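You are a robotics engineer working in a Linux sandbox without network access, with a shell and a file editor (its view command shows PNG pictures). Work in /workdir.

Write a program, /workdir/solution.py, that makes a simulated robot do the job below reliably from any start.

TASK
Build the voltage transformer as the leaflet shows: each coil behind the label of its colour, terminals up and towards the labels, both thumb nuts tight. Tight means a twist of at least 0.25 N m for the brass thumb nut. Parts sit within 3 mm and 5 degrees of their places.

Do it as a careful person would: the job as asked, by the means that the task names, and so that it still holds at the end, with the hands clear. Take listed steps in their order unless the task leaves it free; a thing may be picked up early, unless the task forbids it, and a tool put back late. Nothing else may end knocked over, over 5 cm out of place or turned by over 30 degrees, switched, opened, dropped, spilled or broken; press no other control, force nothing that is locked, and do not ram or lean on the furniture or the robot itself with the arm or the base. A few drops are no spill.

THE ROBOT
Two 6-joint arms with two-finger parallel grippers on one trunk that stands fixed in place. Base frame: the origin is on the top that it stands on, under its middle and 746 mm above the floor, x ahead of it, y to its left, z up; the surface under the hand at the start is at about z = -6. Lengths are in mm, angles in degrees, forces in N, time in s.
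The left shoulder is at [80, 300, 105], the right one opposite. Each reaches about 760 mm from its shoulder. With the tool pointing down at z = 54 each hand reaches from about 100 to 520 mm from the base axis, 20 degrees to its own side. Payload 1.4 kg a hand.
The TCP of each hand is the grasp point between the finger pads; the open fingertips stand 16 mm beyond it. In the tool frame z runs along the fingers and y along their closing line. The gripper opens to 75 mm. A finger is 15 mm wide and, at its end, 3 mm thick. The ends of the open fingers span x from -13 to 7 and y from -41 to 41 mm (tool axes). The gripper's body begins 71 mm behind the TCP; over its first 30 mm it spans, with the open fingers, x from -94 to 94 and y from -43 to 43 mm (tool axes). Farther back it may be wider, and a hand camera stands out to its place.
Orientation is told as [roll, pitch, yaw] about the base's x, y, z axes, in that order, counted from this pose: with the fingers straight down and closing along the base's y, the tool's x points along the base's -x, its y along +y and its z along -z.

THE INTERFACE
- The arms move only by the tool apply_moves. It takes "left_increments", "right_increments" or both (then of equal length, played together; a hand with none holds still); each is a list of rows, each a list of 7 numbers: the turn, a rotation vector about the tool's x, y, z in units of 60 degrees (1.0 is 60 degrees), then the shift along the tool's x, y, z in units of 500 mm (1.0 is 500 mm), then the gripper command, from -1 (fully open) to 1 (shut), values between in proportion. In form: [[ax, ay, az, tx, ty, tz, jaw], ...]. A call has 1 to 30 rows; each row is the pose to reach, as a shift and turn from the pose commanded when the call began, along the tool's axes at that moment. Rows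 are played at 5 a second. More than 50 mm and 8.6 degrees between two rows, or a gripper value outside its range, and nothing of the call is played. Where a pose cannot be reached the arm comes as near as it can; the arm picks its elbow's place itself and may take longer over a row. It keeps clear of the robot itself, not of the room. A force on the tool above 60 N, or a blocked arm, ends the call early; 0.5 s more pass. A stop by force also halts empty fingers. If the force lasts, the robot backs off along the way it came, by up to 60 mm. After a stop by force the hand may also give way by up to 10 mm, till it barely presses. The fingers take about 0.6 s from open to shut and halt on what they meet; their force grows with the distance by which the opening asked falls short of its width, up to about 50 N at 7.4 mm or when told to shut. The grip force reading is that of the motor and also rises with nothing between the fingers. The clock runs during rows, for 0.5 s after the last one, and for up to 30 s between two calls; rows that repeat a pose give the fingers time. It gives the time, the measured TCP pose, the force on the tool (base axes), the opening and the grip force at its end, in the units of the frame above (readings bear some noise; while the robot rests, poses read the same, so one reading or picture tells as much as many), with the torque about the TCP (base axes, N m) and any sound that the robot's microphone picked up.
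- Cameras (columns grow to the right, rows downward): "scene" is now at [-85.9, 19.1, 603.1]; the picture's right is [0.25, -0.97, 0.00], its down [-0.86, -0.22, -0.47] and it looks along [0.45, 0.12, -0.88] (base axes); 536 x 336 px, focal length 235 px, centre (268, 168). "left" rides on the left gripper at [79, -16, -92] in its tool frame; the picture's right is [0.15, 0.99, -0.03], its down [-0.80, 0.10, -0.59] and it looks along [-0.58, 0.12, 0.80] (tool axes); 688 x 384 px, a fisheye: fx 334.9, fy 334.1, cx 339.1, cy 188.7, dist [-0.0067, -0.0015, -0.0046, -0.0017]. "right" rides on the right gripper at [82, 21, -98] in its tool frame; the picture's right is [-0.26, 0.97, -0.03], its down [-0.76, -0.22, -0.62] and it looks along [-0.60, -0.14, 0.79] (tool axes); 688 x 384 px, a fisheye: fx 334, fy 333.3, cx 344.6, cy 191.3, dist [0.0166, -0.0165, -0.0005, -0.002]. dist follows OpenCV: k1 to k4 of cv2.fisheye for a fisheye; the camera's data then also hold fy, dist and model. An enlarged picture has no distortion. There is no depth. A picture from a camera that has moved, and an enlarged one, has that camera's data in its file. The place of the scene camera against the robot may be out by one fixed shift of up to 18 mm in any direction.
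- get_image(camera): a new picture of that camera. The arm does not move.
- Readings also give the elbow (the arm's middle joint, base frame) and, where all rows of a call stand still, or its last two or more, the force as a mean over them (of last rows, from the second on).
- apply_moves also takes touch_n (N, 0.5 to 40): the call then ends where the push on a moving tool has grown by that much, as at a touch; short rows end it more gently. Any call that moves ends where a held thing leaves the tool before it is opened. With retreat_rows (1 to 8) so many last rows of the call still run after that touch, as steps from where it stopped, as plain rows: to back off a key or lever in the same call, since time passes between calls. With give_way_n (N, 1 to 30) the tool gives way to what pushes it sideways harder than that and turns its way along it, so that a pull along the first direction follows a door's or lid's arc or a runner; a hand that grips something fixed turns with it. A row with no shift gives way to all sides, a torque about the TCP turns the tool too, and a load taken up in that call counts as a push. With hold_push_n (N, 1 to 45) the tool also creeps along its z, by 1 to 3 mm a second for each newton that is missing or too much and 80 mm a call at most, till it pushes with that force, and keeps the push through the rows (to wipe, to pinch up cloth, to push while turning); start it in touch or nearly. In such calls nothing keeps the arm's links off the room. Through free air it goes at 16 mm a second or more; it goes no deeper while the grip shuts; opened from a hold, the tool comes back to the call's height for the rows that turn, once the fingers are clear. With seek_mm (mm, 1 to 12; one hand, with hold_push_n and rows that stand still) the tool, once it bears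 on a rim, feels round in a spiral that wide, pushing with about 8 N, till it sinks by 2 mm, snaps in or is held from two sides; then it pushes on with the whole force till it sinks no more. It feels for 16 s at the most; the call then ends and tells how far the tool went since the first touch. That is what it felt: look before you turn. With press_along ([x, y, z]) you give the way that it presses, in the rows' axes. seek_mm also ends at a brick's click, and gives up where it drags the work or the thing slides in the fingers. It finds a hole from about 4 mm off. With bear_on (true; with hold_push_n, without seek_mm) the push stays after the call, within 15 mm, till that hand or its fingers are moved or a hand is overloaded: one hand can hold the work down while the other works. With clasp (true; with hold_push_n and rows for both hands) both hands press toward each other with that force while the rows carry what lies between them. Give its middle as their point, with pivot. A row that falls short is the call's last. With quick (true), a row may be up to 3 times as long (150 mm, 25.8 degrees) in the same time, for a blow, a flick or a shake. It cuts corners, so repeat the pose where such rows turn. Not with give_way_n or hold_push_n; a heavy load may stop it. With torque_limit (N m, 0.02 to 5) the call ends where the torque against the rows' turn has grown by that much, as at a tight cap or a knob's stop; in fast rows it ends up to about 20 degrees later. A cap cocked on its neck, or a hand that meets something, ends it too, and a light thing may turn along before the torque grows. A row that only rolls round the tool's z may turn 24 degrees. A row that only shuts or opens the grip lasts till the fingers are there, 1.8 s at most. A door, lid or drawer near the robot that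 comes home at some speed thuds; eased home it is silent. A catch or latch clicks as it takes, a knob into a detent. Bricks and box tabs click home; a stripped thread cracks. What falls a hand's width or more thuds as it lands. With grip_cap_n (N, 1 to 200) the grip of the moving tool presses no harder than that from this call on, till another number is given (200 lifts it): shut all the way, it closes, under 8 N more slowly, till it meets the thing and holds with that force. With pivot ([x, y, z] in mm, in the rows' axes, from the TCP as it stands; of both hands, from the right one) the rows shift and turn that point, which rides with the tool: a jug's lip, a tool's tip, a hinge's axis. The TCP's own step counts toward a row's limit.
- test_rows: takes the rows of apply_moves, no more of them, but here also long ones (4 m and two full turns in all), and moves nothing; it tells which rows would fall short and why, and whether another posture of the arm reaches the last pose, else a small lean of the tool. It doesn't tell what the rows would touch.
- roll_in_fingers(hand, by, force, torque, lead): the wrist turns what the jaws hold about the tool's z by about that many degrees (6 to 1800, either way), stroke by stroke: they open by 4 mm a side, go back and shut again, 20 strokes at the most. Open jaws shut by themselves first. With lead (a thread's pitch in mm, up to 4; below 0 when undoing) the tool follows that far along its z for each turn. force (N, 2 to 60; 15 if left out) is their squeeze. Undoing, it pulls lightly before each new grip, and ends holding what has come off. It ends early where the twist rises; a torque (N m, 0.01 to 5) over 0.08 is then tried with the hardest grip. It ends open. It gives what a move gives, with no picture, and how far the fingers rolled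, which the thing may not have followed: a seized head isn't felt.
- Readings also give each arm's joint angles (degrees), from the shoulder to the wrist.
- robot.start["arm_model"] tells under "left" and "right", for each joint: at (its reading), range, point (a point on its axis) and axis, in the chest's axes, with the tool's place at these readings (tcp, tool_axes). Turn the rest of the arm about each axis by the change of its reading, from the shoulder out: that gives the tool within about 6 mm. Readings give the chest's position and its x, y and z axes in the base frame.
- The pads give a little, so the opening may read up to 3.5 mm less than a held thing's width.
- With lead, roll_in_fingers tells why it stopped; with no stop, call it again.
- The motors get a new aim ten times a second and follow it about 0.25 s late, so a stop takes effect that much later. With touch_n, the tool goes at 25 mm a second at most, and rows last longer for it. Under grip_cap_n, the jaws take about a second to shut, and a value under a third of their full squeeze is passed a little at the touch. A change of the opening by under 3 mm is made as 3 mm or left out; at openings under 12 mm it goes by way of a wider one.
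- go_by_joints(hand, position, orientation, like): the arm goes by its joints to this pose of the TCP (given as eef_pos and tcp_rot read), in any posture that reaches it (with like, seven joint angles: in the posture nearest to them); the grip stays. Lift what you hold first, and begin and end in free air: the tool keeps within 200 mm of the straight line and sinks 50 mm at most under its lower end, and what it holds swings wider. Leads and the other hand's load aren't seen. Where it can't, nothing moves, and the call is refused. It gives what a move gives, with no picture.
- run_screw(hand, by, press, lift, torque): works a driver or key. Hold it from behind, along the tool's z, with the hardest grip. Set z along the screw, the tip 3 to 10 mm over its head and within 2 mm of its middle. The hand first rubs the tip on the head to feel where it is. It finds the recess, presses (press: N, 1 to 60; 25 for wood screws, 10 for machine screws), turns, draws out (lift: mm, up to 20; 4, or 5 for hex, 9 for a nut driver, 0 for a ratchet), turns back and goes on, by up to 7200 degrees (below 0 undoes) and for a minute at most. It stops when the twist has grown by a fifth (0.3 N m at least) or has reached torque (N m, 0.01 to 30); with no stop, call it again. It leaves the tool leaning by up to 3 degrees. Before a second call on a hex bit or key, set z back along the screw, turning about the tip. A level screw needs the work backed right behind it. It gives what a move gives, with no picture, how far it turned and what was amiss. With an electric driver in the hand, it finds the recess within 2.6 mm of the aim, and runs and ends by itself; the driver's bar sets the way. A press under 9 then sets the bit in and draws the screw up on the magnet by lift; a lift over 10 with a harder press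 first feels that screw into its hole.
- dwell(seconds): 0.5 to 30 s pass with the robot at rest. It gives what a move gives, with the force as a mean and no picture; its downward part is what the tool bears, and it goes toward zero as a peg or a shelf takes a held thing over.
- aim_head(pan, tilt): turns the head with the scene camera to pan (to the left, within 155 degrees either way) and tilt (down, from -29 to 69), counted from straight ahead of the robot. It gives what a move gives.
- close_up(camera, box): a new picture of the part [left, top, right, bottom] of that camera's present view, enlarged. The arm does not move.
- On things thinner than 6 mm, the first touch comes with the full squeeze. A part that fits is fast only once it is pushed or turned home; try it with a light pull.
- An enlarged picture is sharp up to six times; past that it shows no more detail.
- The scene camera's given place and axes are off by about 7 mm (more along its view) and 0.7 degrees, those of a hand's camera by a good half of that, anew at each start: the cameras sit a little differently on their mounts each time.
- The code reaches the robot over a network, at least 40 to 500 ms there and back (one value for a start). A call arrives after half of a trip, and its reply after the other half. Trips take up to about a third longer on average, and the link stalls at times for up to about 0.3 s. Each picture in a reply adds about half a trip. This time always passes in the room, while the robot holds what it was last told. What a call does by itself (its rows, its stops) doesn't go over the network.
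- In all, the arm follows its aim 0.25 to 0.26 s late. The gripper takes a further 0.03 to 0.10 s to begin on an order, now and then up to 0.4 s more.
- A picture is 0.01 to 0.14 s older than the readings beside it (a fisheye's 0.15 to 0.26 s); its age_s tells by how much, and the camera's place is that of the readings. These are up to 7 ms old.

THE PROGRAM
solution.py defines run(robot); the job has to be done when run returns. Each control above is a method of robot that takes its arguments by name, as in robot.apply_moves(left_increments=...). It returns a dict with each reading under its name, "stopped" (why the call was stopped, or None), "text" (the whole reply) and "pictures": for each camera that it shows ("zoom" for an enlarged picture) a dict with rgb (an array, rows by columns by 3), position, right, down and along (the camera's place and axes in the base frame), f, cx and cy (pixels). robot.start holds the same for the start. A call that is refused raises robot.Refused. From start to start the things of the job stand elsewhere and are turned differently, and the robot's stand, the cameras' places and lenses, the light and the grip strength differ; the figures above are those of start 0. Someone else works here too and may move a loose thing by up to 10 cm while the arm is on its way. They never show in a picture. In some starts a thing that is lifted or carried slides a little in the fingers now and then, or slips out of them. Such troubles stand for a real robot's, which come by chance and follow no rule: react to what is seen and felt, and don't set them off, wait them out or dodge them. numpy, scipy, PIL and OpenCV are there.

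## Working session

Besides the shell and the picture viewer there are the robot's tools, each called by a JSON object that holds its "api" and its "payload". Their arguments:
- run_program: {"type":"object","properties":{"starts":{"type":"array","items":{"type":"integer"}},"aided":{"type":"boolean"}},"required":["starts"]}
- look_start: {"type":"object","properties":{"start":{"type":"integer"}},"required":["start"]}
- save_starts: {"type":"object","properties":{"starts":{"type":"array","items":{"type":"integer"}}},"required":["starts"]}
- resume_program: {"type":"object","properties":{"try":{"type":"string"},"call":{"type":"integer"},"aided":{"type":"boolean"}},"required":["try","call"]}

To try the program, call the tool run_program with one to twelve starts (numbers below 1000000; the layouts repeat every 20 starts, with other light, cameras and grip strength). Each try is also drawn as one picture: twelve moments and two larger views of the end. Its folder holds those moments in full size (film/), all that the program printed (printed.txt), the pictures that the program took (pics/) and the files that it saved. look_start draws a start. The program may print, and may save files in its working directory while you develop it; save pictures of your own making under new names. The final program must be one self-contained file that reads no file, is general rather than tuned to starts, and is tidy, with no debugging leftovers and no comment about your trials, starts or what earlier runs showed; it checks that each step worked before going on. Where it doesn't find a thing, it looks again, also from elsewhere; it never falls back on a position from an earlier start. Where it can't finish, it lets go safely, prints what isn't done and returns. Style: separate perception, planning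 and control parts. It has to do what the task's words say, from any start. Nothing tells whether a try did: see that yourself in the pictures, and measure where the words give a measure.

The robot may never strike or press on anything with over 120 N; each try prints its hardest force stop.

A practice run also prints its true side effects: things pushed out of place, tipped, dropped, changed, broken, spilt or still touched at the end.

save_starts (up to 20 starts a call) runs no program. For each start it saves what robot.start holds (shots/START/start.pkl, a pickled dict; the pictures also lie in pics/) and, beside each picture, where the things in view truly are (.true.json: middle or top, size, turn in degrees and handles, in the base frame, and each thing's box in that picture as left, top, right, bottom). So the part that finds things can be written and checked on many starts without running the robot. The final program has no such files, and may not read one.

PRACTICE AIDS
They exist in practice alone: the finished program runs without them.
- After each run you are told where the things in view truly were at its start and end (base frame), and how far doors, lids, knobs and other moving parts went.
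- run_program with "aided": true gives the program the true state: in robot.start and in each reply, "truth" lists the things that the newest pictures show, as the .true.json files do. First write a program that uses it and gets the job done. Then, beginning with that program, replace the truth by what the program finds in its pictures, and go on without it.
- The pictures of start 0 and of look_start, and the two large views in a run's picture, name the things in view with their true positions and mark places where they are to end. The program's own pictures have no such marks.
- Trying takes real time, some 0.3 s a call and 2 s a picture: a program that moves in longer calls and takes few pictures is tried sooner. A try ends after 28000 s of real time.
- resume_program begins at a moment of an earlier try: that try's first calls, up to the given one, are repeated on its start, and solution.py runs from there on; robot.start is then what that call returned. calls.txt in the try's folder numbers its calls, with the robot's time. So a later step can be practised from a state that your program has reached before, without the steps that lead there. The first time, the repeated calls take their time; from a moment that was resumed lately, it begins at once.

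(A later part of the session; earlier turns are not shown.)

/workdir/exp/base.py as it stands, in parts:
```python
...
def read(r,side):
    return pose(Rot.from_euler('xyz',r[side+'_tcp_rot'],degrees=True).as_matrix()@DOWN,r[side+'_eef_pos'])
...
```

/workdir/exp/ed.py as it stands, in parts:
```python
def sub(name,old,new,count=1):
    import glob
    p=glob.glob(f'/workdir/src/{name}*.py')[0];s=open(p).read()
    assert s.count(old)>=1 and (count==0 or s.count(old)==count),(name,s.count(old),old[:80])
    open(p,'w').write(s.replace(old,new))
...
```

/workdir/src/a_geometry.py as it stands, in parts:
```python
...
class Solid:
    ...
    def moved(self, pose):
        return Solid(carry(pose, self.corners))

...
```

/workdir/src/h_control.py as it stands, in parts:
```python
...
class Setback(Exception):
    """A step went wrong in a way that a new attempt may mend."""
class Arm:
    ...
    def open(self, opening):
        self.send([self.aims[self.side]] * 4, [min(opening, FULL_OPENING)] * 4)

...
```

```bash
cd /workdir && cat src/g_plan.py
```

```text
# ======================================================================================
# Planning: clear paths, grips and the way of a part to its seat
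# ======================================================================================

LEVERS = np.radians([450, 450, 380, 240, 180, 110])  # mm that the hand goes for a degree of each joint
FOLDED = np.array([0.0, -32.0, 7.0, -15.0, 0.0, 0.0])
HOVER = STUD_TOP + 12  # height on the core at which a part is brought over the studs
APPROACH_SLACK, RELEASE_SLACK = 18.0, 9.0  # how much wider than a part the fingers open
SLIDES = {COLLAR: 54.0, RED_COIL: 44.0, BLUE_COIL: 44.0}  # how far a part may slide home by itself
STROKE_OPENING, STROKE_STEP = 39.0, 6.0
DRAG_LENGTH = 60.0


def other(side):
    return "right" if side == "left" else "left"


class Clearance:
    """What one arm has to keep clear of, with the other arm where it is or else folded."""

    def __init__(self, world, side, but=None, folded=False):
        self.world, self.arm = world, world.arms[side]
        twin = world.arms[other(side)]
        self.obstacles = [(body, pose, 3.0) for body, pose in world.fixtures()]
        self.obstacles += [(body, pose, 25.0 if folded else 10.0) for body, pose in
                           twin.bodies(FOLDED if folded else twin.joints, twin.opening)]
        self.obstacles += [(thing.shape.body, world.pose(thing), 8.0 if thing.kind is LEAFLET else 0.0)
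                           for thing in world.things if thing.place not in (None, side) and thing is not but]
        self.middles = np.array([carry(pose, body.middle) for body, pose, _ in self.obstacles])
        self.radii = np.array([body.radius + extra for body, _, extra in self.obstacles])

    def body_gap(self, body, pose, far):
        near = norm(self.middles - carry(pose, body.middle), axis=1) < self.radii + body.radius + far
        for obstacle, where, extra in itertools.compress(self.obstacles, near):
            if body is not LINK_BODIES[0] or obstacle is not ARM_FOOT:
                far = body.gap(pose, obstacle, where, far + extra) - extra
        return far

    def gaps(self, joints, opening, far, in_transit=False):
        """Each link's distance from all else. The fingers may be at the table, except in transit."""
        bodies = self.arm.bodies(joints, opening)
        load = self.world.held_by(self.arm.side)
        if in_transit and load:
            bodies.append((load.shape.body, bodies[-1][1] @ load.local))
        gaps = np.array([self.body_gap(body, pose, far) for body, pose in bodies], float)
        for index, (body, pose) in enumerate(bodies[3:], 3):
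            gaps[index] = body.gap(pose, *bodies[0], gaps[index])
            if in_transit or body is self.arm.palm:
                lowest = (body.points @ pose[2, :3]).min() + pose[2, 3]
                gaps[index] = min(gaps[index], lowest - self.world.table_height)
        return gaps

    def overhang(self, joints):
        """How far the hand reaches out past the table, where walls may be."""
        tool = self.arm.root @ link_poses(joints)[-1]
        return max(0.0, self.world.overhang(carry(tool, self.arm.palm.points[::8])).max())


def plan_path(world, side, goal, opening, margin=22.0):
    """Joint postures that lead the arm to the goal in straight, clear legs, or None."""
    clearance, start = Clearance(world, side), world.arms[side].joints
    end_gaps = [(end, clearance.gaps(end, opening, margin + 2, True)) for end in (start, goal)]
    overhang = 20 + max(map(clearance.overhang, (start, goal)))

    def spare(joints):
        if clearance.overhang(joints) > overhang:
            return -1.0
        needed = np.min([gaps - 1.5 + 0.1 * norm((joints - end) * LEVERS) for end, gaps in end_gaps], axis=0)
        needed[0] = min(needed[0], margin / 3)
        return (clearance.gaps(joints, opening, margin + 25, True) - np.minimum(needed, margin)).min()

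    def is_clear(a, b):
        length, gone = norm((b - a) * LEVERS), 6.0
        while gone < length:
            room = spare(a + (b - a) * gone / length)
            if room < 0:
                return False
            gone += 10 + room
        return True

    if is_clear(start, goal):
        return [goal]
    random = np.random.default_rng(0)
    for count, scatter in ((40, 0.5), (120, 1.0)):
        shares = np.clip(random.uniform(-0.3, 1.3, (count, 1)) + random.normal(0, 0.2, (count, 6)), 0, 1)
        vias = start + (goal - start) * shares + scatter * random.normal(
            (0, -16, -8, -4, 0, 0), (10, 14, 16, 12, 8, 8), (count, 6))
        vias = np.clip(vias, JOINT_LOW + 6, JOINT_HIGH - 6)
        nodes = np.array([start, goal, *(via for via in vias if spare(via) >= 0)])
        lengths = norm((nodes[:, None] - nodes) * LEVERS, axis=2) ** 1.15 + 1
        checked = set()
        while len(checked) < 8 * count:
            onward = dijkstra(lengths, indices=1, return_predecessors=True)[1]
            if onward[0] < 0:
                break
            route = [0]
            while route[-1] != 1:
                leg = route[-1], onward[route[-1]]
                if leg not in checked and not is_clear(*nodes[list(leg)]):
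                    lengths[leg] = lengths[leg[::-1]] = np.inf
                checked.add(leg)
                if lengths[leg] == np.inf:
                    break
                route.append(leg[1])
            else:
                return list(nodes[route[1:]])
    return None


@dataclass(frozen=True, eq=False)
class Grip:
    pose: np.ndarray  # of the tool, in the part's frame
    width: float
    cost: float = 0.0


def grips_of(kind, rest=np.eye(4)):
    """The ways to hold a part that lies so: fingers flat on two sides, leaning about their closing line."""
    corners = kind.shape.body.points
    corners = carry(rest, corners[corners[:, 2] <= COIL_HEIGHT])
    low, high = corners.min(axis=0), corners.max(axis=0)
    foot = inverse(rest) @ shift(*(low + high)[:2] / 2)
    spots = np.mgrid[-30:8:0.5, -14:17:0.5].reshape(2, -1).T
    sides = ConvexHull(PAD).equations
    pad = np.insert(spots[(spots @ sides[:, :2].T + sides[:, 2] <= 0.2).all(axis=1)], 1, 0, axis=1)
    yaws = range(0, 360 // kind.symmetry if abs(rest[2, 2]) > 0.5 else 360, 90)
    grips = []
    for yaw, tilt, aside in itertools.product(yaws, range(-48, 67, 6), (-15, 0, 15) if kind is COLLAR else (0,)):
        width = (high - low)[0 if yaw % 180 else 1]
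        lean = turn(-tilt * Y) @ DOWN
        points = carry(lean, pad)
        height = max(1.5, high[2] - 22) - points[:, 2].min()
        middle = points[points[:, 2] + height < high[2], 0].mean()
        if 20 < width < FULL_OPENING - 12:
            grips.append(Grip(foot @ turn(yaw * Z) @ shift(aside - middle, 0, height) @ lean, width,
                              (tilt / 50) ** 2 + abs(aside) / 30))
    return grips


def lowest(points, poses):
    """For each pose, the height of the lowest of the points."""
    return (poses[..., 2, :3] @ points.T).min(axis=-1) + poses[..., 2, 3]


def backed_off(tools, distance=48.0):
    """The tool poses drawn back, halfway between straight up and along the fingers."""
    tools = np.array(tools)
    tools[..., :3, 3] += distance * unit(Z - tools[..., :3, 2])
    return tools


def room_at(arm, tools):
    """How many degrees the arm's joints have to spare at the tool poses."""
    return joint_room(arm.motors_for(arm.joints_for(tools)))


def free_radius(world, part, spots):
    """How far each spot on the table is from its edge and from all things but the part."""
    radius = -world.overhang(spots)
    for body, pose in world.fixtures() + [(thing.shape.body, world.pose(thing))
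                                          for thing in world.lying() if thing is not part]:
        local = carry(inverse(pose), np.c_[spots, np.full(len(spots), world.table_height + 5)])
        radius = np.minimum(radius, norm(local - np.clip(local, body.low, body.high), axis=1))
    return radius


def spread_out(points, merit, spacing, count):
    """The best of the points, no two of them nearer than the spacing."""
    chosen, merit = [], np.array(merit, float)
    while len(chosen) < count and merit.max(initial=-np.inf) > -np.inf:
        chosen.append(points[merit.argmax()])
        merit[norm(points - chosen[-1], axis=1) < spacing] = -np.inf
    return chosen


def free_spots(world, part, count):
    """Places on the table where the part can be set down."""
    spots = np.mgrid[80:560:20, -420:421:20].reshape(2, -1).T
    radius = np.minimum(free_radius(world, part, spots), 130)
    merit = np.where(radius > part.shape.body.radius + 20, radius - 0.1 * np.abs(spots[:, 1]), -np.inf)
    return spread_out(spots, merit, 65, count)


def vantages(world, point, count):
    """Postures in which a free hand's camera sees the point, from directions well apart."""
    cameras = shift(*point) @ np.array([
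        turn(yaw * Z) @ turn(lean * Y) @ shift(z=distance) @ DOWN @ turn(roll * Z)
        for yaw, lean, distance, roll in itertools.product(range(0, 360, 30), (25, 45, 65), (220, 320, 450),
                                                           range(0, 360, 30))])
    options = [(norm(camera[:3, 3] - point) / 200 - min(room, 20) / 20, side, camera)
               for side, arm in world.arms.items() if not world.held_by(side)
               for camera, room in zip(cameras, room_at(arm, cameras @ inverse(arm.mount))) if room > 3]
    clearances = {side: Clearance(world, side, folded=True) for side in SIDES}
    chosen, sights = [], []
    for _, side, camera in sorted(options, key=lambda option: option[0]):
        if len(chosen) < count and all(angle_between(camera[:3, 2], sight) > 45 for sight in sights):
            clearance = clearances[side]
            joints = clearance.arm.joints_for(camera @ inverse(clearance.arm.mount))
            if (clearance.gaps(joints, FULL_OPENING, 40, True)[1:].min() >= 30 and not clearance.overhang(joints)
                    and not any(solid.hides(carry(inverse(pose), [point]), carry(inverse(pose), camera[:3, 3]), 0)
                                for body, pose, _ in clearance.obstacles for solid in body.solids)):
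                chosen.append((side, joints))
                sights.append(camera[:3, 2])
    return chosen


@dataclass
class Hold:
    """An arm holding a part at one pose."""
    side: str
    grip: Grip
    pose: np.ndarray
    is_seat: bool
    short_by: float  # how far above a seat the fingers have to let go


def likeness(failures, side, tools):
    """What it costs that tool poses resemble those of failed attempts, each of them (side, tool)."""
    cost = np.zeros(len(tools))
    for failed_side, failed in failures:
        if failed_side == side:
            apart = norm(tools[:, :3, 3] - failed[:3, 3], axis=1) / 50
            turned = norm(tools[:, :3, :3] - failed[:3, :3], axis=(1, 2)) / 0.4
            cost += np.exp(-apart ** 2) * (0.5 + np.exp(-turned ** 2))
    return cost


class Router:
    """Finds how a part gets to its seat, set down and taken anew on the way where need be."""

    REGRIP_COST = 5.0

    def __init__(self, world, part, seat, failures):
        self.world, self.part, self.failures = world, part, failures
        self.clearances = {side: Clearance(world, side, part, folded=True) for side in SIDES}
        self.rests = part.kind.rests if part.tumbled else part.kind.rests[:1]
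        self.hands = [(side, grip) for rest in self.rests for grip in grips_of(part.kind, rest) for side in SIDES]
        if part.place in SIDES:
            self.hands.append((part.place, Grip(inverse(part.local), world.arms[part.place].opening + 2)))
        self.rise = HOVER - seat[2, 3]
        self.ways = np.array([turn(yaw * Z) for yaw in np.arange(0, 360, 360 / part.kind.symmetry)])
        self.stations, self.short_by = [], {}
        self.costs = np.zeros((0, len(self.hands), len(self.ways)))
        self.add_stations([world.pose(world.core) @ seat], is_seat=True)
        self.add_stations([world.pose(part)])
        if part.place in SIDES:
            self.costs[1] = np.inf

    def add_stations(self, poses, is_seat=False):
        """Rates each hand, grip and way round at these poses of the part by the joints' room."""
        costs = np.full((len(poses), *self.costs.shape[1:]), np.inf)
        for index, (side, grip) in enumerate(self.hands):
            tools = np.reshape(poses, (-1, 1, 4, 4)) @ (self.ways @ grip.pose)
            pads = np.vstack([np.insert(PAD, 1, y, axis=1) for y in both((grip.width + APPROACH_SLACK) / 2)])
            fair = (lowest(pads, tools) > self.world.table_height + 0.5) & (tools[..., 2, 2] < -0.3)
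            fair &= np.abs(tools[..., 2, 1]) < 0.5
            tools = tools[fair]
            clear = shift(z=self.rise) @ tools if is_seat else backed_off(tools)
            room = room_at(self.world.arms[side], np.array([tools, clear])).min(axis=0)
            cost = grip.cost / 2 + 4 * np.exp(-room.clip(0) / 5) + 6 * np.abs(tools[:, 2, 1])
            costs[:, index][fair] = np.where(room > 1.5, cost + likeness(self.failures, side, tools), np.inf)
        self.stations += poses
        self.costs = np.concatenate([self.costs, costs])

    def add_free_spots(self):
        self.add_stations([self.world.on_table(*spot, yaw) @ rest
                           for spot in free_spots(self.world, self.part, 12 if self.part.tumbled else 24)
                           for rest in self.rests
                           for yaw in range(0, 360 // self.part.kind.symmetry if abs(rest[2, 2]) > 0.5 else 360, 30)])

    def check(self, station, hand, way):
        """Adds what obstacles cost to one rating."""
        side, grip = self.hands[hand]
        clearance = self.clearances[side]
        tool = self.stations[station] @ self.ways[way] @ grip.pose
        if station:
            heights, slack = np.zeros(3), APPROACH_SLACK
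            tools = [backed_off(tool, distance) for distance in (2, 24, 48)]
        else:
            heights, slack = np.linspace(self.rise, 0, pieces(self.rise, 6) + 1), RELEASE_SLACK
            tools = [shift(z=max(height, 4)) @ tool for height in heights]
        gap, short_by, cost = 20.0, np.inf, clearance.overhang(clearance.arm.joints_for(tool)) / 40
        for pose, height in zip(tools, heights):
            here = clearance.gaps(clearance.arm.joints_for(pose), grip.width + slack, gap).min()
            if not station and here < 8 and short_by <= SLIDES.get(self.part.kind, 0):
                break
            gap, short_by = here, height
            if gap < 2:
                cost = np.inf
                break
        self.short_by[station, hand, way] = short_by
        self.costs[station, hand, way] += cost + short_by / 15 + 4 * math.exp(-max(gap, 0) / 5)

    def hold(self, station, hand, way):
        return Hold(*self.hands[hand], self.stations[station] @ self.ways[way], station == 0,
                    self.short_by[station, hand, way])

    def cheapest(self):
        """The best route by the present ratings, as (station, hand, way) in order."""
        best = self.costs.min(axis=2)
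        holding, links = best[0], []
        for _ in range(3):
            lying = best[1:] + holding
            via = best[1:] + lying.min(axis=1, keepdims=True) + self.REGRIP_COST
            links.append((np.where(via.min(axis=0) < holding, 1 + via.argmin(axis=0), 0), lying.argmin(axis=1)))
            holding = np.minimum(holding, via.min(axis=0))
        hand = len(self.hands) - 1 if self.part.place in SIDES else np.argmin(best[1] + holding)
        route = [] if self.part.place in SIDES else [(1, hand)]
        for next_station, next_hand in reversed(links):
            station = next_station[hand]
            if station:
                route += [(station, hand), (station, next_hand[station - 1])]
                hand = route[-1][1]
        return [(*stop, self.costs[stop].argmin()) for stop in route + [(0, hand)]]

    def route(self):
        """The holds from where the part is to its seat, or None."""
        while True:
            route = self.cheapest()
            cost = sum(self.costs[stop] for stop in route)
            unchecked = [stop for stop in route if stop not in self.short_by]
            if cost > self.REGRIP_COST and len(self.stations) == 2:
                self.add_free_spots()
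            elif cost == np.inf:
                return None
            elif not unchecked:
                trace("route", self.part.kind.name, round(cost, 1), len(self.short_by), [(self.hands[h][0], self.stations[s][:2, 3].round(), round(angle_between(self.hands[h][1].pose[:3, 0], Z) - 90), round(self.costs[s, h, w], 1), round(self.short_by[s, h, w])) for s, h, w in route])
                return [self.hold(*stop) for stop in route]
            else:
                self.check(*min(unchecked))

    def resting_place(self):
        """A hold in which the held part can be set down, or None."""
        self.add_free_spots()
        while self.costs[1:, -1].min() < np.inf:
            station, way = np.unravel_index(self.costs[1:, -1].argmin(), self.costs[1:, -1].shape)
            stop = station + 1, len(self.hands) - 1, way
            if stop in self.short_by:
                return self.hold(*stop)
            self.check(*stop)
        return None


def longest_run(flags):
    """The indices of the longest unbroken row of true flags round a circle."""
    breaks = np.flatnonzero(~np.r_[False, flags, flags, False])
    best = np.diff(breaks).argmax()
    return np.arange(breaks[best], breaks[best + 1] - 1) % len(flags)


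def plan_stroke(world, nut, seat, failures):
    """How to turn a nut on its stud: (side, grip at the stroke's middle, half its angle), or None."""
    ways = np.array([turn(yaw * Z) for yaw in np.arange(0, 360, STROKE_STEP)])
    rises = np.array([shift(z=height) for height in (0, THREAD_LENGTH, THREAD_LENGTH + 20)])
    clearances = {side: Clearance(world, side, nut, folded=True) for side in SIDES}
    options = []
    for side, grip in itertools.product(SIDES, grips_of(NUT)):
        grips = shift(z=2) @ ways @ grip.pose
        tools = world.pose(world.core) @ seat @ grips
        fair = room_at(world.arms[side], rises[:, None] @ tools).min(axis=0) > 3
        cost = 40 * grip.cost + 20 * likeness(failures, side, tools).max()
        options.append((min(180, STROKE_STEP * len(longest_run(fair))) - cost, cost, side, grips, tools, fair))
    best, stroke = -np.inf, None
    for hope, cost, side, grips, tools, fair in sorted(options, key=lambda option: -option[0]):
        if hope > best:
            fair[fair] = [(clearances[side].gaps(joints, STROKE_OPENING, 8) > (6, 6, 6, 5, 2.5)).all()
                          and clearances[side].overhang(joints) < 40 for joints in world.arms[side].joints_for(tools[fair])]
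            run = longest_run(fair)
            half = min(90, STROKE_STEP * ((len(run) - 1) // 2))
            if half > 0 and 2 * half - cost > best:
                best, stroke = 2 * half - cost, (side, grips[run[len(run) // 2]], half)
    return stroke


def plan_drag(world, part, failures):
    """How shut fingertips, pressed on a far part, draw it nearer: (side, tool pose, shift), or None."""
    pose, fingers = world.pose(part), finger_body(0).points
    outline = carry(pose, part.shape.body.points[::3])
    top = np.r_[carry(pose, part.shape.body.middle)[:2], outline[:, 2].max()]
    options = []
    for side, arm in world.arms.items():
        outward = heading(top - arm_root(side))
        tools = np.array([turn((outward + yaw) * Z) @ turn(-tilt * Y) @ turn(roll * Z) @ DOWN for yaw, tilt, roll
                          in itertools.product(range(-30, 31, 10), range(10, 71, 5), range(-120, 121, 10))])
        tips = fingers[(tools[:, 2, :3] @ fingers.T).argmin(axis=1)]
        tools[:, :3, 3] = top - (tools[:, :3, :3] @ tips[..., None])[..., 0]
        tools = tools[(tips[:, 2] > 15) & (lowest(arm.palm.points, tools) > world.table_height + 10)]
        rooms = room_at(arm, np.array([tools, shift(z=20) @ tools])).min(axis=0)
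        for slant in range(-60, 61, 15):
            pull = -DRAG_LENGTH * turn((outward + slant) * Z)[:3, 0]
            lane = free_radius(world, part, np.linspace(outline + pull / 3, outline + pull, 3).reshape(-1, 3)[:, :2]).min()
            costs = 4 * np.exp(-rooms.clip(0) / 5) + 4 * math.exp(-max(lane, 0) / 15) + abs(slant) / 40
            costs += likeness(failures, side, tools)
            options += [(cost, side, tool, pull) for cost, tool, room in zip(costs, tools, rooms) if room > 1 and lane > 3]
    clearances = {side: Clearance(world, side, part, folded=True) for side in SIDES}
    for _, side, tool, pull in sorted(options, key=lambda option: option[0]):
        if all(clearances[side].gaps(world.arms[side].joints_for(shift(*share * pull) @ tool), 0, 8).min() > 5
               for share in (0, 1, 0.5)):
            return side, tool, pull
    return None
```

```bash
cd /workdir && cat src/h_control.py src/i_job.py
```

```text
# ======================================================================================
# Control: moving the arms
# ======================================================================================

class Setback(Exception):
    """A step went wrong in a way that a new attempt may mend."""


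class Arm:
    """Drives one arm to true poses, making up for its learnt errors, its sag and its friction."""

    def __init__(self, robot, world, side, aims):
        self.robot, self.world, self.side, self.state = robot, world, side, world.arms[side]
        self.aims = aims  # the motor angles last commanded, of both arms
        self.lead = np.zeros(6)  # how far the command has to lie beyond the wanted motor angles
        self.wanted = self.state.motors
        self.opening = FULL_OPENING
        self.reading = robot.start

    def send(self, aims, openings, **options):
        """Plays motor angles with openings as the rows of one call; tells why it was stopped."""
        back = inverse(link_poses(self.aims[self.side])[-1])
        rows = [[*to_twist(back @ link_poses(aim)[-1]) / np.repeat([60, 500], 3), 1 - 2 * opening / FULL_OPENING]
                for aim, opening in zip(aims, openings)]
        self.reading = self.robot.apply_moves(**{self.side + "_increments": np.array(rows).tolist()}, **options)
        self.world.take(self.reading)
        self.aims[self.side], self.opening = aims[-1], openings[-1]
        if self.reading["stopped"]:
            trace("stopped", self.reading["text"][:300])
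            self.aims.update({side: arm.motors for side, arm in self.world.arms.items()})
        return self.reading["stopped"]

    def aims_along(self, path, step):
        """Motor angles for rows that lead through the postures, at most step mm apart."""
        aims = [self.aims[self.side]]
        for joints in path:
            self.wanted = self.state.motors_for(joints)
            aim = np.clip(self.wanted + self.lead, JOINT_LOW - 1, JOINT_HIGH + 1)
            tools = [link_poses(between)[-1] for between in np.linspace(aims[-1], aim, 5)]
            twists = 4 * np.array([to_twist(inverse(a) @ b) for a, b in zip(tools, tools[1:])])
            count = max(pieces(norm(twists[:, :3], axis=1).max(), 7.0), pieces(norm(twists[:, 3:], axis=1).max(), step))
            aims += list(np.linspace(aims[-1], aim, count + 1)[1:])
        return aims[1:]

    def follow(self, path, step=30.0, rest=2, **options):
        aims = self.aims_along(path, step)
        aims += aims[-1:] * rest
        for rows in np.array_split(aims, pieces(len(aims), 30)):
            stop = self.send(rows, [self.opening] * len(rows), **options)
            load = self.world.held_by(self.side)
            if load and (self.state.opening < 8 or "left the tool" in (stop or "")):
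                trace("SLIP", load.kind.name, self.world.pose(load)[:3, 3])
                self.world.lose(load)
                raise Setback(f"the {load.kind.name} slipped out of the fingers")
            if stop:
                raise Setback(stop)

    def travel(self, goal, short_by=0.0):
        """Goes to a posture on a clear path, or stops that far before its end."""
        path = plan_path(self.world, self.side, goal, max(self.opening, self.state.opening))
        if path is None:
            raise Setback("the arm has no clear path")
        path.insert(0, self.state.joints)
        gone = np.cumsum([0, *norm(np.diff(path, axis=0) * LEVERS, axis=1)])
        end = gone[-1] - short_by
        if end > 0:
            last = np.array([np.interp(end, gone, angles) for angles in np.transpose(path)])
            self.follow(path[1:np.searchsorted(gone, end)] + [last])

    def glide(self, tool, step=8.0, rest=2, **options):
        """Moves the tool on a straight line."""
        here = self.state.tool
        count = pieces(norm(tool[:3, 3] - here[:3, 3]), 15)
        tools = np.array([blend(here, tool, share) for share in np.linspace(0, 1, count + 1)[1:]])
        self.follow(self.state.joints_for(tools), step, rest, **options)

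    @contextlib.contextmanager
    def excursion(self):
        """Brings the tool straight back to where it is now, whatever happens in between."""
        tool = self.state.tool
        try:
            yield
        finally:
            self.glide(tool, 10)

    def lag(self):
        """By what shift the tool has come to rest short of where it was sent."""
        return (link_poses(self.wanted)[-1] - link_poses(self.state.motors)[-1])[:3, 3]

    def learn_lead(self, gain=0.7, bearing=False):
        """Makes up for the last move's lag in the next. While bearing on something, not in height."""
        wanted = self.wanted
        if bearing:
            wanted = solve_joints(shift(z=-self.lag()[2]) @ link_poses(wanted)[-1])
        self.lead = np.clip(self.lead + gain * (wanted - self.state.motors), -6, 6)

    def settle(self, tool, tolerance=1.2):
        for _ in range(5):
            self.glide(tool)
            self.learn_lead()
            if norm(self.lag() * (1, 1, 1.5)) < tolerance:
                break

    def twist(self, point):
        """The moment on the tool about the upright through the point, in N m."""
        lever = (self.state.tool[:3, 3] - point) / 1000
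        return self.reading[self.side + "_moment"][2] + np.cross(lever, self.reading[self.side + "_wrist_force"])[2]

    def open(self, opening):
        self.send([self.aims[self.side]] * 4, [min(opening, FULL_OPENING)] * 4)

    def shut(self, force):
        self.send([self.aims[self.side]] * 7, [0.0] * 7, grip_cap_n=force)

    def fold(self):
        if norm((self.state.joints - FOLDED) * LEVERS) > 25:
            self.lead = np.zeros(6)
            self.travel(FOLDED)


# ======================================================================================
# Control: the steps of the job
# ======================================================================================

SQUEEZE = {COLLAR: 30.0, RED_COIL: 35.0, BLUE_COIL: 35.0}  # N; the other parts take the hardest grip
HARDEST, SPINNING_SQUEEZE = 200.0, 15.0
TIGHT = 0.42  # N m: the 0.25 that the job asks for, and a margin for the rough reading
ATTEMPTS = 10
HEAD_AIMS = ((0, 58), (40, 55), (-40, 55))


class Fitter:
    def __init__(self, robot):
        self.robot = robot
        self.world = World(robot.start)
        self.eyes = Eyes(robot, self.world)
        aims = {side: arm.motors for side, arm in self.world.arms.items()}
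        self.arms = {side: Arm(robot, self.world, side, aims) for side in SIDES}
        self.trying, self.failures = [], []  # each as (side, tool pose)

    def use(self, side):
        """The arm, with the other one out of its way."""
        self.arms[other(side)].fold()
        return self.arms[side]

    # Looking round

    def take_bearings(self, side, count=2):
        """Measures the nearest things in the hand camera's view, which tells where the arm is."""
        things = sorted((thing for thing in self.world.lying() if thing.kind is not LEAFLET),
                        key=lambda thing: norm(self.eyes.seen_by(side, thing)()[:3, 3]) / thing.shape.body.radius ** 0.5)
        for thing in things:
            if count and self.eyes.follow(thing, side):
                count -= 1

    def look_round(self, fallen):
        for pan, tilt in HEAD_AIMS:
            if self.world.lost():
                self.eyes.aim_head(pan, tilt)
                self.eyes.search("scene", fallen)
        self.eyes.aim_head(*HEAD_AIMS[0])

    def views_of(self, point, count):
        """Takes a hand's camera to one view of the point after another, and tells which hand's."""
        for side, joints in vantages(self.world, point, count):
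            with contextlib.suppress(NoPath):
                arm = self.use(side)
                arm.opening = FULL_OPENING
                arm.travel(joints)
                self.take_bearings(side, 1)
                yield side

    def find(self, thing):
        world, eyes = self.world, self.eyes
        fallen = thing is not world.core
        self.look_round(fallen)
        if thing.place:
            middle = carry(world.pose(thing), thing.shape.body.middle)
            for side in self.views_of(middle + thing.shape.body.radius * Z, 2 * fallen):
                if eyes.identify_at(thing, side, middle[:2], fallen):
                    break
            return
        for spot in eyes.blind_spots(thing):
            for side in self.views_of(spot, 2):
                eyes.search(side, fallen)
                if thing.place:
                    return
        raise Setback(f"the {thing.kind.name} is nowhere to be seen")

    def take_stock(self):
        """Folds the arms and checks that all things are still where they were."""
        for arm in self.arms.values():
            arm.fold()
        for thing in self.world.lying():
            if thing.kind is not LEAFLET and self.eyes.follow(thing, "scene") is False:
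                self.world.lose(thing)

    def get_ready(self):
        """Finds the things and learns the errors of both arms."""
        world = self.world
        self.eyes.search("scene")
        for side in SIDES:
            self.eyes.measure_mount(side)
            self.take_bearings(side)
        for side, arm in self.arms.items():
            tool = arm.state.tool
            if world.leaflet.place and arm.state.palm.gap(tool, LEAFLET.shape.body, world.pose(world.leaflet), 50) < 50:
                along = world.pose(world.leaflet)[:3, 0]
                arm.glide(shift(*110 * along * np.sign(along @ (arm_root(side) - tool[:3, 3]))) @ tool, 15, 0)
            arm.fold()
        self.look_round(False)
        if not world.core.place:
            self.find(world.core)
        for side, arm in self.arms.items():
            toward = np.clip(heading(world.pose(world.core)[:3, 3] - arm_root(side)), -50, 50)
            for wrist in ((-15, 20, 35), (-25, -20, -35)):
                with contextlib.suppress(NoPath):
                    arm.travel(np.array([toward, -15, 0, *wrist]))
                    self.take_bearings(side)
                    if world.lost():
                        self.eyes.search(side)
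            arm.fold()

    def read_labels(self):
        """1 if the red label is at the core's +x end, else -1."""
        world = self.world
        for camera in itertools.chain(["scene"], self.views_of(carry(world.pose(world.core), (0, LABEL_YS[0], 20)), 4)):
            self.eyes.follow(world.core, camera)
            if abs(world.red_side) >= 8:
                return np.sign(world.red_side)
        raise Setback("the labels can't be seen")

    # Taking and setting down

    def see_lying(self, thing, side, sure=True):
        seen = self.eyes.follow(thing, side)
        if seen is False:
            self.world.lose(thing)
            raise Setback(f"the {thing.kind.name} isn't where it was")
        if seen is None and sure:
            raise Setback(f"the hand's camera can't see the {thing.kind.name}")

    def see_held(self, part):
        if not any(self.eyes.inspect(part, part.place, play=play) for play in (1, 3)):
            raise Setback(f"it can't be seen how the {part.kind.name} sits in the fingers")

    def pick(self, part, hold):
        world, arm = self.world, self.use(hold.side)
        grip = inverse(world.pose(part)) @ hold.pose @ hold.grip.pose
        arm.lead = np.zeros(6)
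        arm.opening = opening = min(hold.grip.width + APPROACH_SLACK, FULL_OPENING)
        for short_by in (70, 0):
            arm.travel(arm.state.joints_for(backed_off(world.pose(part) @ grip)), short_by)
            self.see_lying(part, arm.side, not short_by)
        with arm.excursion():
            arm.glide(backed_off(world.pose(part) @ grip, 9))
            arm.learn_lead()
            self.see_lying(part, arm.side, False)
            arm.settle(world.pose(part) @ grip)
            arm.shut(SQUEEZE.get(part.kind, HARDEST))
            trace("width", arm.state.opening, arm.reading[arm.side + "_finger_force"])
            if not -8 < arm.state.opening - hold.grip.width < 3:
                arm.open(opening)
                raise Setback(f"the fingers missed the {part.kind.name}")
            part.place, part.local = arm.side, inverse(hold.grip.pose)
            arm.glide(shift(z=10) @ arm.state.tool, 4, 0)
        arm.learn_lead()
        self.see_held(part)

    def set_down(self, part, hold):
        world, arm = self.world, self.use(hold.side)
        arm.travel(arm.state.joints_for(backed_off(hold.pose @ inverse(part.local))))
        arm.learn_lead()
        self.take_bearings(arm.side, 1)
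        self.eyes.inspect(part, arm.side)
        tool = hold.pose @ inverse(part.local)
        with arm.excursion():
            arm.settle(shift(z=8) @ tool, 2.5)
            arm.glide(shift(z=-2.5) @ tool, 3)
            world.lay(part, world.pose(part), 3.0)
            arm.open(hold.grip.width + APPROACH_SLACK)
            arm.lead = np.zeros(6)
        self.see_lying(part, arm.side, False)

    def drag(self, part):
        """Draws a part that no grip reaches nearer with the fingertips."""
        world = self.world
        plan = plan_drag(world, part, self.failures)
        if plan is None:
            raise Setback(f"no hand gets at the {part.kind.name}")
        side, tool, pull = plan
        trace("drag", side, tool[:3, 3], pull, world.arms[side].joints_for(tool))
        self.trying = [(side, tool)]
        arm, offset = self.use(side), shift(*-world.pose(part)[:3, 3]) @ tool
        arm.lead, arm.opening = np.zeros(6), 0.0
        arm.travel(arm.state.joints_for(backed_off(tool)))
        self.see_lying(part, side)
        with arm.excursion():
            for height in (12, 4):
                arm.settle(shift(*world.pose(part)[:3, 3] + height * Z) @ offset)
                self.eyes.follow(part, side)
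            tool = shift(*world.pose(part)[:3, 3] - 4 * Z) @ offset
            arm.glide(tool, 3)
            for share in np.linspace(0, 1, 5)[1:]:
                arm.glide(shift(*share * pull) @ tool, 4)
                trace("dragging", arm.lag(), arm.reading[side + "_wrist_force"])
            world.lay(part, shift(*pull) @ world.pose(part), 8.0)
            arm.glide(shift(z=25) @ arm.state.tool)
        world.lose(part)

    # Fitting

    def off_seat(self, part, seat):
        return to_twist(inverse(self.world.pose(self.world.core) @ seat) @ self.world.pose(part))

    def tool_over(self, part, seat, height):
        return self.world.pose(self.world.core) @ shift(z=height) @ seat @ inverse(part.local)

    def bring_over(self, part, seat):
        arm = self.use(part.place)
        for short_by in (60, 0):
            arm.travel(arm.state.joints_for(self.tool_over(part, seat, HOVER - seat[2, 3])), short_by)
            arm.learn_lead()
            self.see_lying(self.world.core, arm.side, not short_by)
            self.see_held(part)

    def lower(self, part, seat, mouth, end):
        """Lowers the part, by sight, past the mouth to the end; both are heights over its seat."""
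        arm = self.arms[part.place]
        waits = presses = stalls = 0
        last = np.inf
        for _ in range(50):
            off = self.off_seat(part, seat)
            height, miss = off[5], norm(off[3:5]) + (0 if part.kind is NUT else 0.4 * abs(off[2]))
            trace("lower", off, "mouth %.1f" % (height - mouth), "lag", arm.lag(), "lead", arm.lead, arm.reading[arm.side + "_wrist_force"])
            if height < end + 2 + min(stalls, 3):
                return
            if height > mouth + 4:
                goal = max(mouth + 2, min(height - 3, mouth + 0.3 * (height - mouth)))
            elif height > mouth + 0.8 and miss > 0.7 + 0.15 * waits:
                goal, waits = mouth + 2, waits + 1
            elif height > mouth - 2.5:
                goal, presses = min(height, mouth) - 3, presses + 1
                if presses % 6 == 0:
                    goal, waits = mouth + 6, 0
            else:
                stalls = stalls + 1 if height > last - 1 else 0
                if stalls > 5:
                    break
                goal = max(end - 1.5, height - 8) - stalls
            last = height
            arm.glide(self.tool_over(part, seat, goal), 8 if goal > mouth else 2)
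            arm.learn_lead(0.6, bearing=goal < mouth)
            if self.eyes.compare(part, arm.side) is False:
                self.see_held(part)
        raise Setback(f"the {part.kind.name} doesn't go on")

    def put_on(self, part, hold):
        world, arm = self.world, self.arms[hold.side]
        seat = inverse(world.pose(world.core)) @ hold.pose
        self.bring_over(part, seat)
        mouth = (LIMB_TOP if part.kind in SLIDES else STUD_TOP) - seat[2, 3]
        rest = THREAD_LENGTH if part.kind is NUT else 0.0
        with arm.excursion():
            self.lower(part, seat, mouth, max(rest, hold.short_by))
            part.place, part.local = "core", shift(z=rest) @ seat
            arm.open(hold.grip.width + RELEASE_SLACK)
            arm.lead = np.zeros(6)
            seen = self.eyes.compare(part, arm.side)
        trace("seated", part.kind.name, seen, self.off_seat(part, seat))

    def screw_down(self, nut, seat):
        world = self.world
        stroke = plan_stroke(world, nut, seat, self.failures)
        if stroke is None:
            raise Setback("no hand can turn the thumb nut")
        side, grip, half = stroke
        trace("stroke", side, half, angle_between(grip[:3, 0], Z) - 90)
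        arm = self.use(side)

        def tool(angle):
            return world.pose(world.core) @ seat @ shift(z=self.off_seat(nut, seat)[5]) @ turn(-angle * Z) @ grip

        def sweep(start, end):
            angles = np.linspace(start, end, pieces(abs(end - start), 6.5) + 1)[1:]
            arm.follow(arm.state.joints_for(np.array([tool(angle) for angle in angles])))
            return arm.twist(world.pose(nut)[:3, 3])

        def look():
            if self.eyes.compare(nut, side) is False:
                trace("nut unseen")
            return self.off_seat(nut, seat)[5]

        self.trying = [(side, tool(0))]
        arm.lead, arm.opening = np.zeros(6), STROKE_OPENING
        arm.travel(arm.state.joints_for(shift(z=20) @ tool(0)))
        self.see_lying(world.core, side, False)
        with arm.excursion():
            arm.settle(tool(0), 2.0)
            angle, idle, step = 0.0, 0.1, 10.0
            spare = 360 * (look() / THREAD_PITCH + 0.5)
            for _ in range(pieces(5000, 2 * half)):
                sweep(angle, -half)
                height = look()
                trace("screw", self.off_seat(nut, seat)[3:], arm.lag(), idle)
                if height > 0.45 and spare > 0:
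                    arm.shut(SPINNING_SQUEEZE)
                    angle, spare = half, spare - 2 * half
                    sweep(-half, half)
                    arm.open(STROKE_OPENING)
                    continue
                arm.shut(HARDEST)
                angle, twists = -half, [0.0]
                while angle < half and np.mean(twists[-2:]) < idle + TIGHT + 0.05:
                    twists.append(sweep(angle, min(half, angle + step)))
                    angle = min(half, angle + step)
                    step = 3.0 if twists[-1] > idle + 0.12 else step
                arm.open(STROKE_OPENING)
                trace("twists", np.array(twists))
                if angle < half or twists[-1] > idle + TIGHT:
                    sweep(angle, angle - 9)
                    idle = np.mean([sweep(angle - back, angle - back + 3) for back in (9, 6, 3)][1:])
                    trace("idle", idle)
                    if np.mean(twists[-2:]) > idle + TIGHT:
                        sweep(angle, 0)
                        trace("tight", look())
                        return
        raise Setback("the thumb nut doesn't get tight")

    def advance(self, part, seat):
        """Does the next thing that brings the part nearer to being fitted."""
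        world = self.world
        self.trying = []
        for thing in (world.core, part):
            if not thing.place:
                return self.find(thing)
        if part.place == "core":
            if part.kind is NUT:
                self.screw_down(part, seat)
            return world.fasten(part)
        route = Router(world, part, seat, self.failures).route()
        if route is None:
            if part.place == "table":
                return self.drag(part)
            raise Setback(f"the {part.kind.name} has no way to its seat")
        self.trying = [(route[0].side, route[0].pose @ route[0].grip.pose)]
        if part.place == "table":
            self.pick(part, route[0])
        elif route[0].is_seat:
            self.put_on(part, route[0])
        else:
            self.set_down(part, route[0])

    def fit(self, kind, seat):
        world = self.world
        part = min((thing for thing in world.things if thing.kind is kind), key=lambda thing: not thing.place)
        self.failures = []
        for _ in range(ATTEMPTS):
            try:
                checkpoint(self, "fit", kind, seat)
                self.take_stock()
                if part.place and world.lost():
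                    self.eyes.search("scene")
                for _ in range(12):
                    self.advance(part, seat)
                    if part not in world.things:
                        return
            except Setback as setback:
                print(f"Setback: {setback}")
                self.failures += self.trying
                self.trying = []
        raise Setback(f"the {kind.name} couldn't be fitted")

    def build(self):
        world = self.world
        self.get_ready()
        red = self.read_labels()
        for step in STEPS:
            seats = [(kind, shift(red * x, 0, z)) for kind, x, z in step]
            for kind, seat in sorted(seats, key=lambda item: -min(
                    norm((world.pose(world.core) @ item[1])[:3, 3] - arm_root(side)) for side in SIDES)):
                self.fit(kind, seat)
        for arm in self.arms.values():
            arm.fold()


def run(robot):
    Fitter(robot).build()
```

```bash
cd /workdir && cat exp/trace.py exp/fakeworld.py exp/offline_route.py exp/lib.py exp/ed.py exp/log.sh exp/res.sh exp/sheet.py; cat /tmp/a.py; ls runs shots
```

```text
# ---- development only ----
import pickle, time, os
np.set_printoptions(precision=2,suppress=True,linewidth=200,legacy="1.25")
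_N=[0];_T0=time.time();_DIR=['.']
def trace(tag,*a):
    if tag in('follow','inspect','identify'):
        thing,camera,view,fit,screens,expected=a
        _N[0]+=1
        tr=Tracker(view,thing.shape,screens)
        print(f'  [{_N[0]}] {tag} {thing.kind.name} {camera} sup {fit.support:.2f} n {fit.count} col {tr.colour_share(fit.pose,thing.kind.colour):.2f} d',to_twist(inverse(expected)@fit.pose))
        im=view.rgb.astype(np.uint8)[...,::-1].copy()
        for u,v in tr.expect(fit.pose)[0]: cv2.circle(im,(int(u*16),int(v*16)),18,(255,0,255),-1,cv2.LINE_AA,4)
        cv2.putText(im,f'{_N[0]} {tag} {thing.kind.name} {fit.support:.2f}',(4,40),0,.7,(0,255,255),2)
        cv2.imwrite(f'{_DIR[0]}/v{_N[0]:03d}.jpg',im,[1,80])
    elif tag=='miss': print('      miss',a[0],'chi %.0f'%a[1])
    elif tag=='votes': print('      votes',np.array(a[0]))
    else: print(f'{time.time()-_T0:.0f}s',tag,*a)

import io, base64, zlib
class _Counted:
    def __init__(s,r): s._r=r; s.start=r.start; s.Refused=r.Refused
    def __getattr__(s,n):
        f=getattr(s._r,n)
        def g(**k):
            _CALLS[0]+=1
            return f(**k)
        return g
_CALLS=[0]
def _names():
    d={k:v for k,v in globals().items() if isinstance(v,(type,Kind,Body)) and getattr(v,'__module__','')==Kind.__module__}
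    d.update({k+'.shape':v.shape for k,v in list(d.items()) if isinstance(v,Kind)})
    return d
def checkpoint(f,name,*extra):
    ids={id(v):k for k,v in _names().items()}; ids[id(f.robot)]='robot'
    class P(pickle.Pickler):
        def persistent_id(s,o):
            if isinstance(o,np.ndarray) and o.ndim==3 and o.size>100000: return 'big'
            return ids.get(id(o))
    b=io.BytesIO();P(b,0+1).dump((f,*extra))
    open(f'cp_{_CALLS[0]:03d}_{name}.bin','wb').write(base64.b64encode(zlib.compress(b.getvalue())))
def restore(robot,blob):
    d=_names();d['robot']=robot;d['big']=None
    class U(pickle.Unpickler):
        def persistent_load(s,k): return d[k]
    return U(io.BytesIO(zlib.decompress(base64.b64decode(blob)))).load()
def quiet(): print(' '*2600+'.')
_run=run
def run(robot):
    try: _run(_Counted(robot))
    except Exception:
        import traceback; traceback.print_exc(file=__import__('sys').stdout); quiet(); print('EXCEPTION')
    else: quiet()
exec(open('/workdir/exp/lib.py').read());exec(open('/workdir/exp/trace.py').read())
import json
def fake_world(s):
    w=World(pickle.load(open(f'/workdir/shots/{s}/start.pkl','rb')))
    st=pickle.load(open(f'/workdir/shots/{s}/start.pkl','rb'))
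    TableMap(w,'scene',[View(st['pictures']['scene'])])
    T=json.load(open(f'/workdir/shots/{s}/pics/000_scene.true.json'))['things']
    w.belief.reset('table',[1.],T[0]['foot_top_z'][0])
    for t in T:
        th=next(x for x in w.things if x.kind.name in t['name'] and not x.place);w.lay(th,true_pose(t),1.)
    w.things=[t for t in w.things if t.place]
    return w
exec(open('/workdir/exp/fakeworld.py').read())
def trace(tag,name,cost,n,r): o.append('%s %.1f'%(name[:3]+name[-2:],cost)+''.join(' %s%d'%(a[0][0].upper(),a[2]) for a in r[::2])+(' drop%d'%r[-1][4] if r[-1][4] else ''))
for s in sys.argv[1:]:
    w=fake_world(s);o=[];t=time.time()
    for side in SIDES:
        if plan_path(w,side,FOLDED,75) is None: o.append('NOFOLD'+side)
        w.arms[side].motors=FOLDED
    for step in STEPS:
      for kind,x,z in sorted(step,key=lambda i:-min(norm(carry(w.pose(w.core),(i[1],0,0))-arm_root(sd)) for sd in SIDES)):
        p=next((p for p in w.things if p.kind is kind),None)
        if p is None: continue
        seat=shift(x,0,z)
        for k in range(3):
            r=Router(w,p,seat,[]).route()
            if r: break
            d=plan_drag(w,p,[])
            if d is None: o.append('NONE '+kind.name);break
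            o.append('DRAG %s %s'%(d[0],w.arms[d[0]].joints_for(d[1]).round().astype(int)));w.lay(p,shift(*d[2])@w.pose(p),1.)
        w.put(p,'core',w.pose(w.core)@seat)
        if kind is NUT:
            k=plan_stroke(w,p,seat,[]);o.append('NOSTROKE' if k is None else 'st %s%d %d'%(k[0][0],angle_between(k[1][:3,0],Z)-89.5,2*k[2]))
        w.fasten(p)
    print(s,'%.0fs'%(time.time()-t),'|'.join(o),flush=True)
import sys,pickle,glob,time,os
for f in sorted(glob.glob('/workdir/src/*.py')): exec(compile(open(f).read(),f,'exec'))
np.set_printoptions(precision=2,suppress=True,linewidth=200,legacy="1.25")
def dots(img,px,col=(255,0,255),r=14):
    for u,v in px:
        if abs(u)<5000 and abs(v)<5000: cv2.circle(img,(int(u*16),int(v*16)),r,col,-1,cv2.LINE_AA,4)
    return img
def tile(ims,cols,fn,size=None):
    h=max(i.shape[0] for i in ims);w=max(i.shape[1] for i in ims)
    W=np.zeros((h*((len(ims)+cols-1)//cols),w*cols,3),np.uint8)
    for k,i in enumerate(ims): W[k//cols*h:k//cols*h+i.shape[0],k%cols*w:k%cols*w+i.shape[1]]=i
    if size: W=cv2.resize(W,None,fx=size/W.shape[1],fy=size/W.shape[1],interpolation=cv2.INTER_AREA)
    cv2.imwrite(fn,W[...,::-1])
def true_pose(t): return shift(*t['centre'][:2],t['foot_top_z'][0])@turn(Z*t['yaw'])
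def sub(name,old,new,count=1):
    import glob
    p=glob.glob(f'/workdir/src/{name}*.py')[0];s=open(p).read()
    assert s.count(old)>=1 and (count==0 or s.count(old)==count),(name,s.count(old),old[:80])
    open(p,'w').write(s.replace(old,new))
def between(name,start,end,new):
    import glob
    p=glob.glob(f'/workdir/src/{name}*.py')[0];s=open(p).read()
    assert s.count(start)==1,(name,s.count(start),start)
    a=s.index(start);b=len(s) if end is None else s.index(end,a+len(start))
    open(p,'w').write(s[:a]+new+s[b:])
#!/bin/bash
# usage: log.sh RUN PATTERN [width]
grep -E "$2" /workdir/runs/$1/printed.txt | sed 's/  */ /g; s/\[ /[/g; s/array//g' | cut -c1-${3:-150}
#!/bin/bash
# res.sh checkpoint-file experiment.py
cd /workdir; echo "_BLOB='$(cat $1)'" > /tmp/blob.py; ./mk.sh /tmp/blob.py $2
import sys,cv2,numpy as np
d=sys.argv[1];cols=int(sys.argv[2]);w=int(sys.argv[3])
ims=[cv2.imread(f'{d}/v{int(n):03d}.jpg' if n.isdigit() else f'{d}/{n}') for n in sys.argv[4:]]
ims=[cv2.resize(i,(w,round(i.shape[0]*w/i.shape[1])),interpolation=cv2.INTER_AREA) for i in ims]
h=max(i.shape[0] for i in ims);W=np.zeros((h*((len(ims)+cols-1)//cols),w*cols,3),np.uint8)
for k,i in enumerate(ims): W[k//cols*h:k//cols*h+i.shape[0],k%cols*w:k%cols*w+w]=i
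cv2.imwrite('/tmp/m.png',W)
import json,pickle,os,sys
ab={'transformer core':'CORE','pressboard collar':'col','red coil':'red','blue coil':'blu','iron yoke':'yoke','clamp bar':'bar','brass thumb nut':'nut','transformer leaflet':'LEAF'}
sizes=set()
for s in map(int,sys.argv[1:]):
    if not os.path.exists(f'shots/{s}/start.pkl'): continue
    o=[]
    for t in json.load(open(f'shots/{s}/pics/000_scene.true.json'))['things']:
        o.append('%s(%d,%d,%d%s)'%(ab.get(t['name'],t['name']),*t['centre'][:2],t['yaw'],'' if t['tilt']==0 else ' T%d'%t['tilt']))
        sizes.add((t['name'],tuple(t['size'])))
    print(s,t['foot_top_z'][0],' '.join(o))
print(sizes)
runs:
002_start11
004_start11
005_start11
006_start11
007_start31
007_start6
007_start7
008_start0
008_start10
008_start12
008_start16
008_start31
008_start5
008_start6
008_start7
008_start9
009_start31
009_start6
010_start31
011_start6
012_start31
012_start6
013_start1
013_start4
013_start7
014_start1
014_start7
015_start1
016_start1
017_start1
018_start1

shots:
0
1
10
11
12
13
14
15
16
18
19
2
20
21
22
23
24
25
26
27
28
29
3
30
31
32
33
34
36
38
39
4
5
52
6
7
8
9
```

```bash
cd /workdir && cp -r src /tmp/src_ctx3 && python3 - <<'E'
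exec(open('exp/ed.py').read())
sub('h_','''class Arm:
''','''class NoPath(Setback):
    """The arm can't get to a posture, and hasn't moved."""


class Arm:
''')
sub('h_','raise Setback("the arm has no clear path")','raise NoPath("the arm has no clear path")')
E
python3 /tmp/a.py 0 4 12 15 16 5 13 | head -7; OMP_NUM_THREADS=1 python3 exp/offline_route.py 4 & OMP_NUM_THREADS=1 python3 exp/offline_route.py 12; wait
```

```text
0 -6.0 CORE(281,62,142) col(575,327,-91) red(143,-97,-111) col(87,101,-153) blu(454,105,-15) yoke(441,237,-80) bar(-2,163,-172) nut(330,165,63) nut(55,-106,36) LEAF(482,-98,-141)
4 -4.0 CORE(206,213,74) col(393,-173,-73) red(390,243,165) col(267,-115,31) blu(454,-29,-98) yoke(364,94,44) bar(141,-186,-57) nut(330,486,75) nut(422,85,132) LEAF(618,54,-100)
12 -4.0 CORE(627,12,-18) col(632,-183,112) red(273,-37,-179) col(147,-161,133) blu(458,-228,140) yoke(655,-331,148) bar(344,-150,72) nut(760,-167,-92) nut(91,32,-90) LEAF(368,-410,169)
15 -9.0 CORE(419,75,26) col(726,298,19) red(593,84,-138) col(268,207,123) blu(269,-24,-128) yoke(365,289,-101) bar(149,0,-6) nut(715,135,-163) nut(193,-55,-16) LEAF(504,-132,-164)
16 -10.0 CORE(398,171,-77) col(253,10,4) red(604,186,-30) col(368,3,111) blu(189,165,-116) yoke(-6,158,-30) bar(448,-28,-127) nut(37,75,6) nut(778,289,28) LEAF(356,406,13)
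5 -6.0 CORE(426,-184,-33) col(111,-134,-74) red(571,-283,175) col(256,-331,-64) blu(308,-5,-19) yoke(226,70,60) bar(505,-400,19) nut(119,72,178) nut(776,-347,61) LEAF(562,8,-33)
13 -3.0 CORE(341,34,-149) col(276,171,-164) red(406,237,-120) col(133,83,-58) blu(258,-107,19) yoke(655,255,45) bar(96,-100,-50) nut(536,439,-54) nut(208,-148,55) LEAF(519,-98,-120)
4 11s colar 2.1 L42 drop12|colar 4.2 L12 drop41|bluil 1.4 R18 L36|redil 3.8 L24 drop34|DRAG left [-19  12  29 -63 -21  49]|DRAG right [ 61  25  14 -78   6  46]|DRAG right [ 59  18  20 -72   1   0]|DRAG left [-77  28  12 -79  -9  10]|DRAG left [-76  20  20 -73 -14 -10]|DRAG left [-65  16  27 -65 -21  31]|thuut 1.8 L30|st l18 120|thuut 1.8 L24|st l24 108
12 21s DRAG right [  9  40   0 -89   2 -28]|DRAG left [-44  65 -37 -80  16  92]|DRAG left [ -43   50   -8 -101    7   55]|colar 6.5 L48 drop18|DRAG left [-54   6  25 -66  -3  27]|DRAG right [ 68   2  29 -63 -15   6]|DRAG right [ 70  -7  37 -56 -14  13]|bluil 1.7 R18 L54|DRAG right [  4  43  -7 -87 -22  13]|DRAG right [ -2  31  10 -90   1 -19]|DRAG left [-49  75 -50 -88 -19 -99]|DRAG left [-55  32  10 -86  -2  28]|DRAG left [-63  25  16 -75   2 -46]|DRAG left [-60  17  22 -69   1 -18]|DRAG right [ 16  65 -33 -91  -4  77]|DRAG right [  10   49   -2 -111   -8  -54]|DRAG right [ 10  39   5 -98  -7 -45]|st l66 48|thuut 3.2 L48|st l60 84
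```

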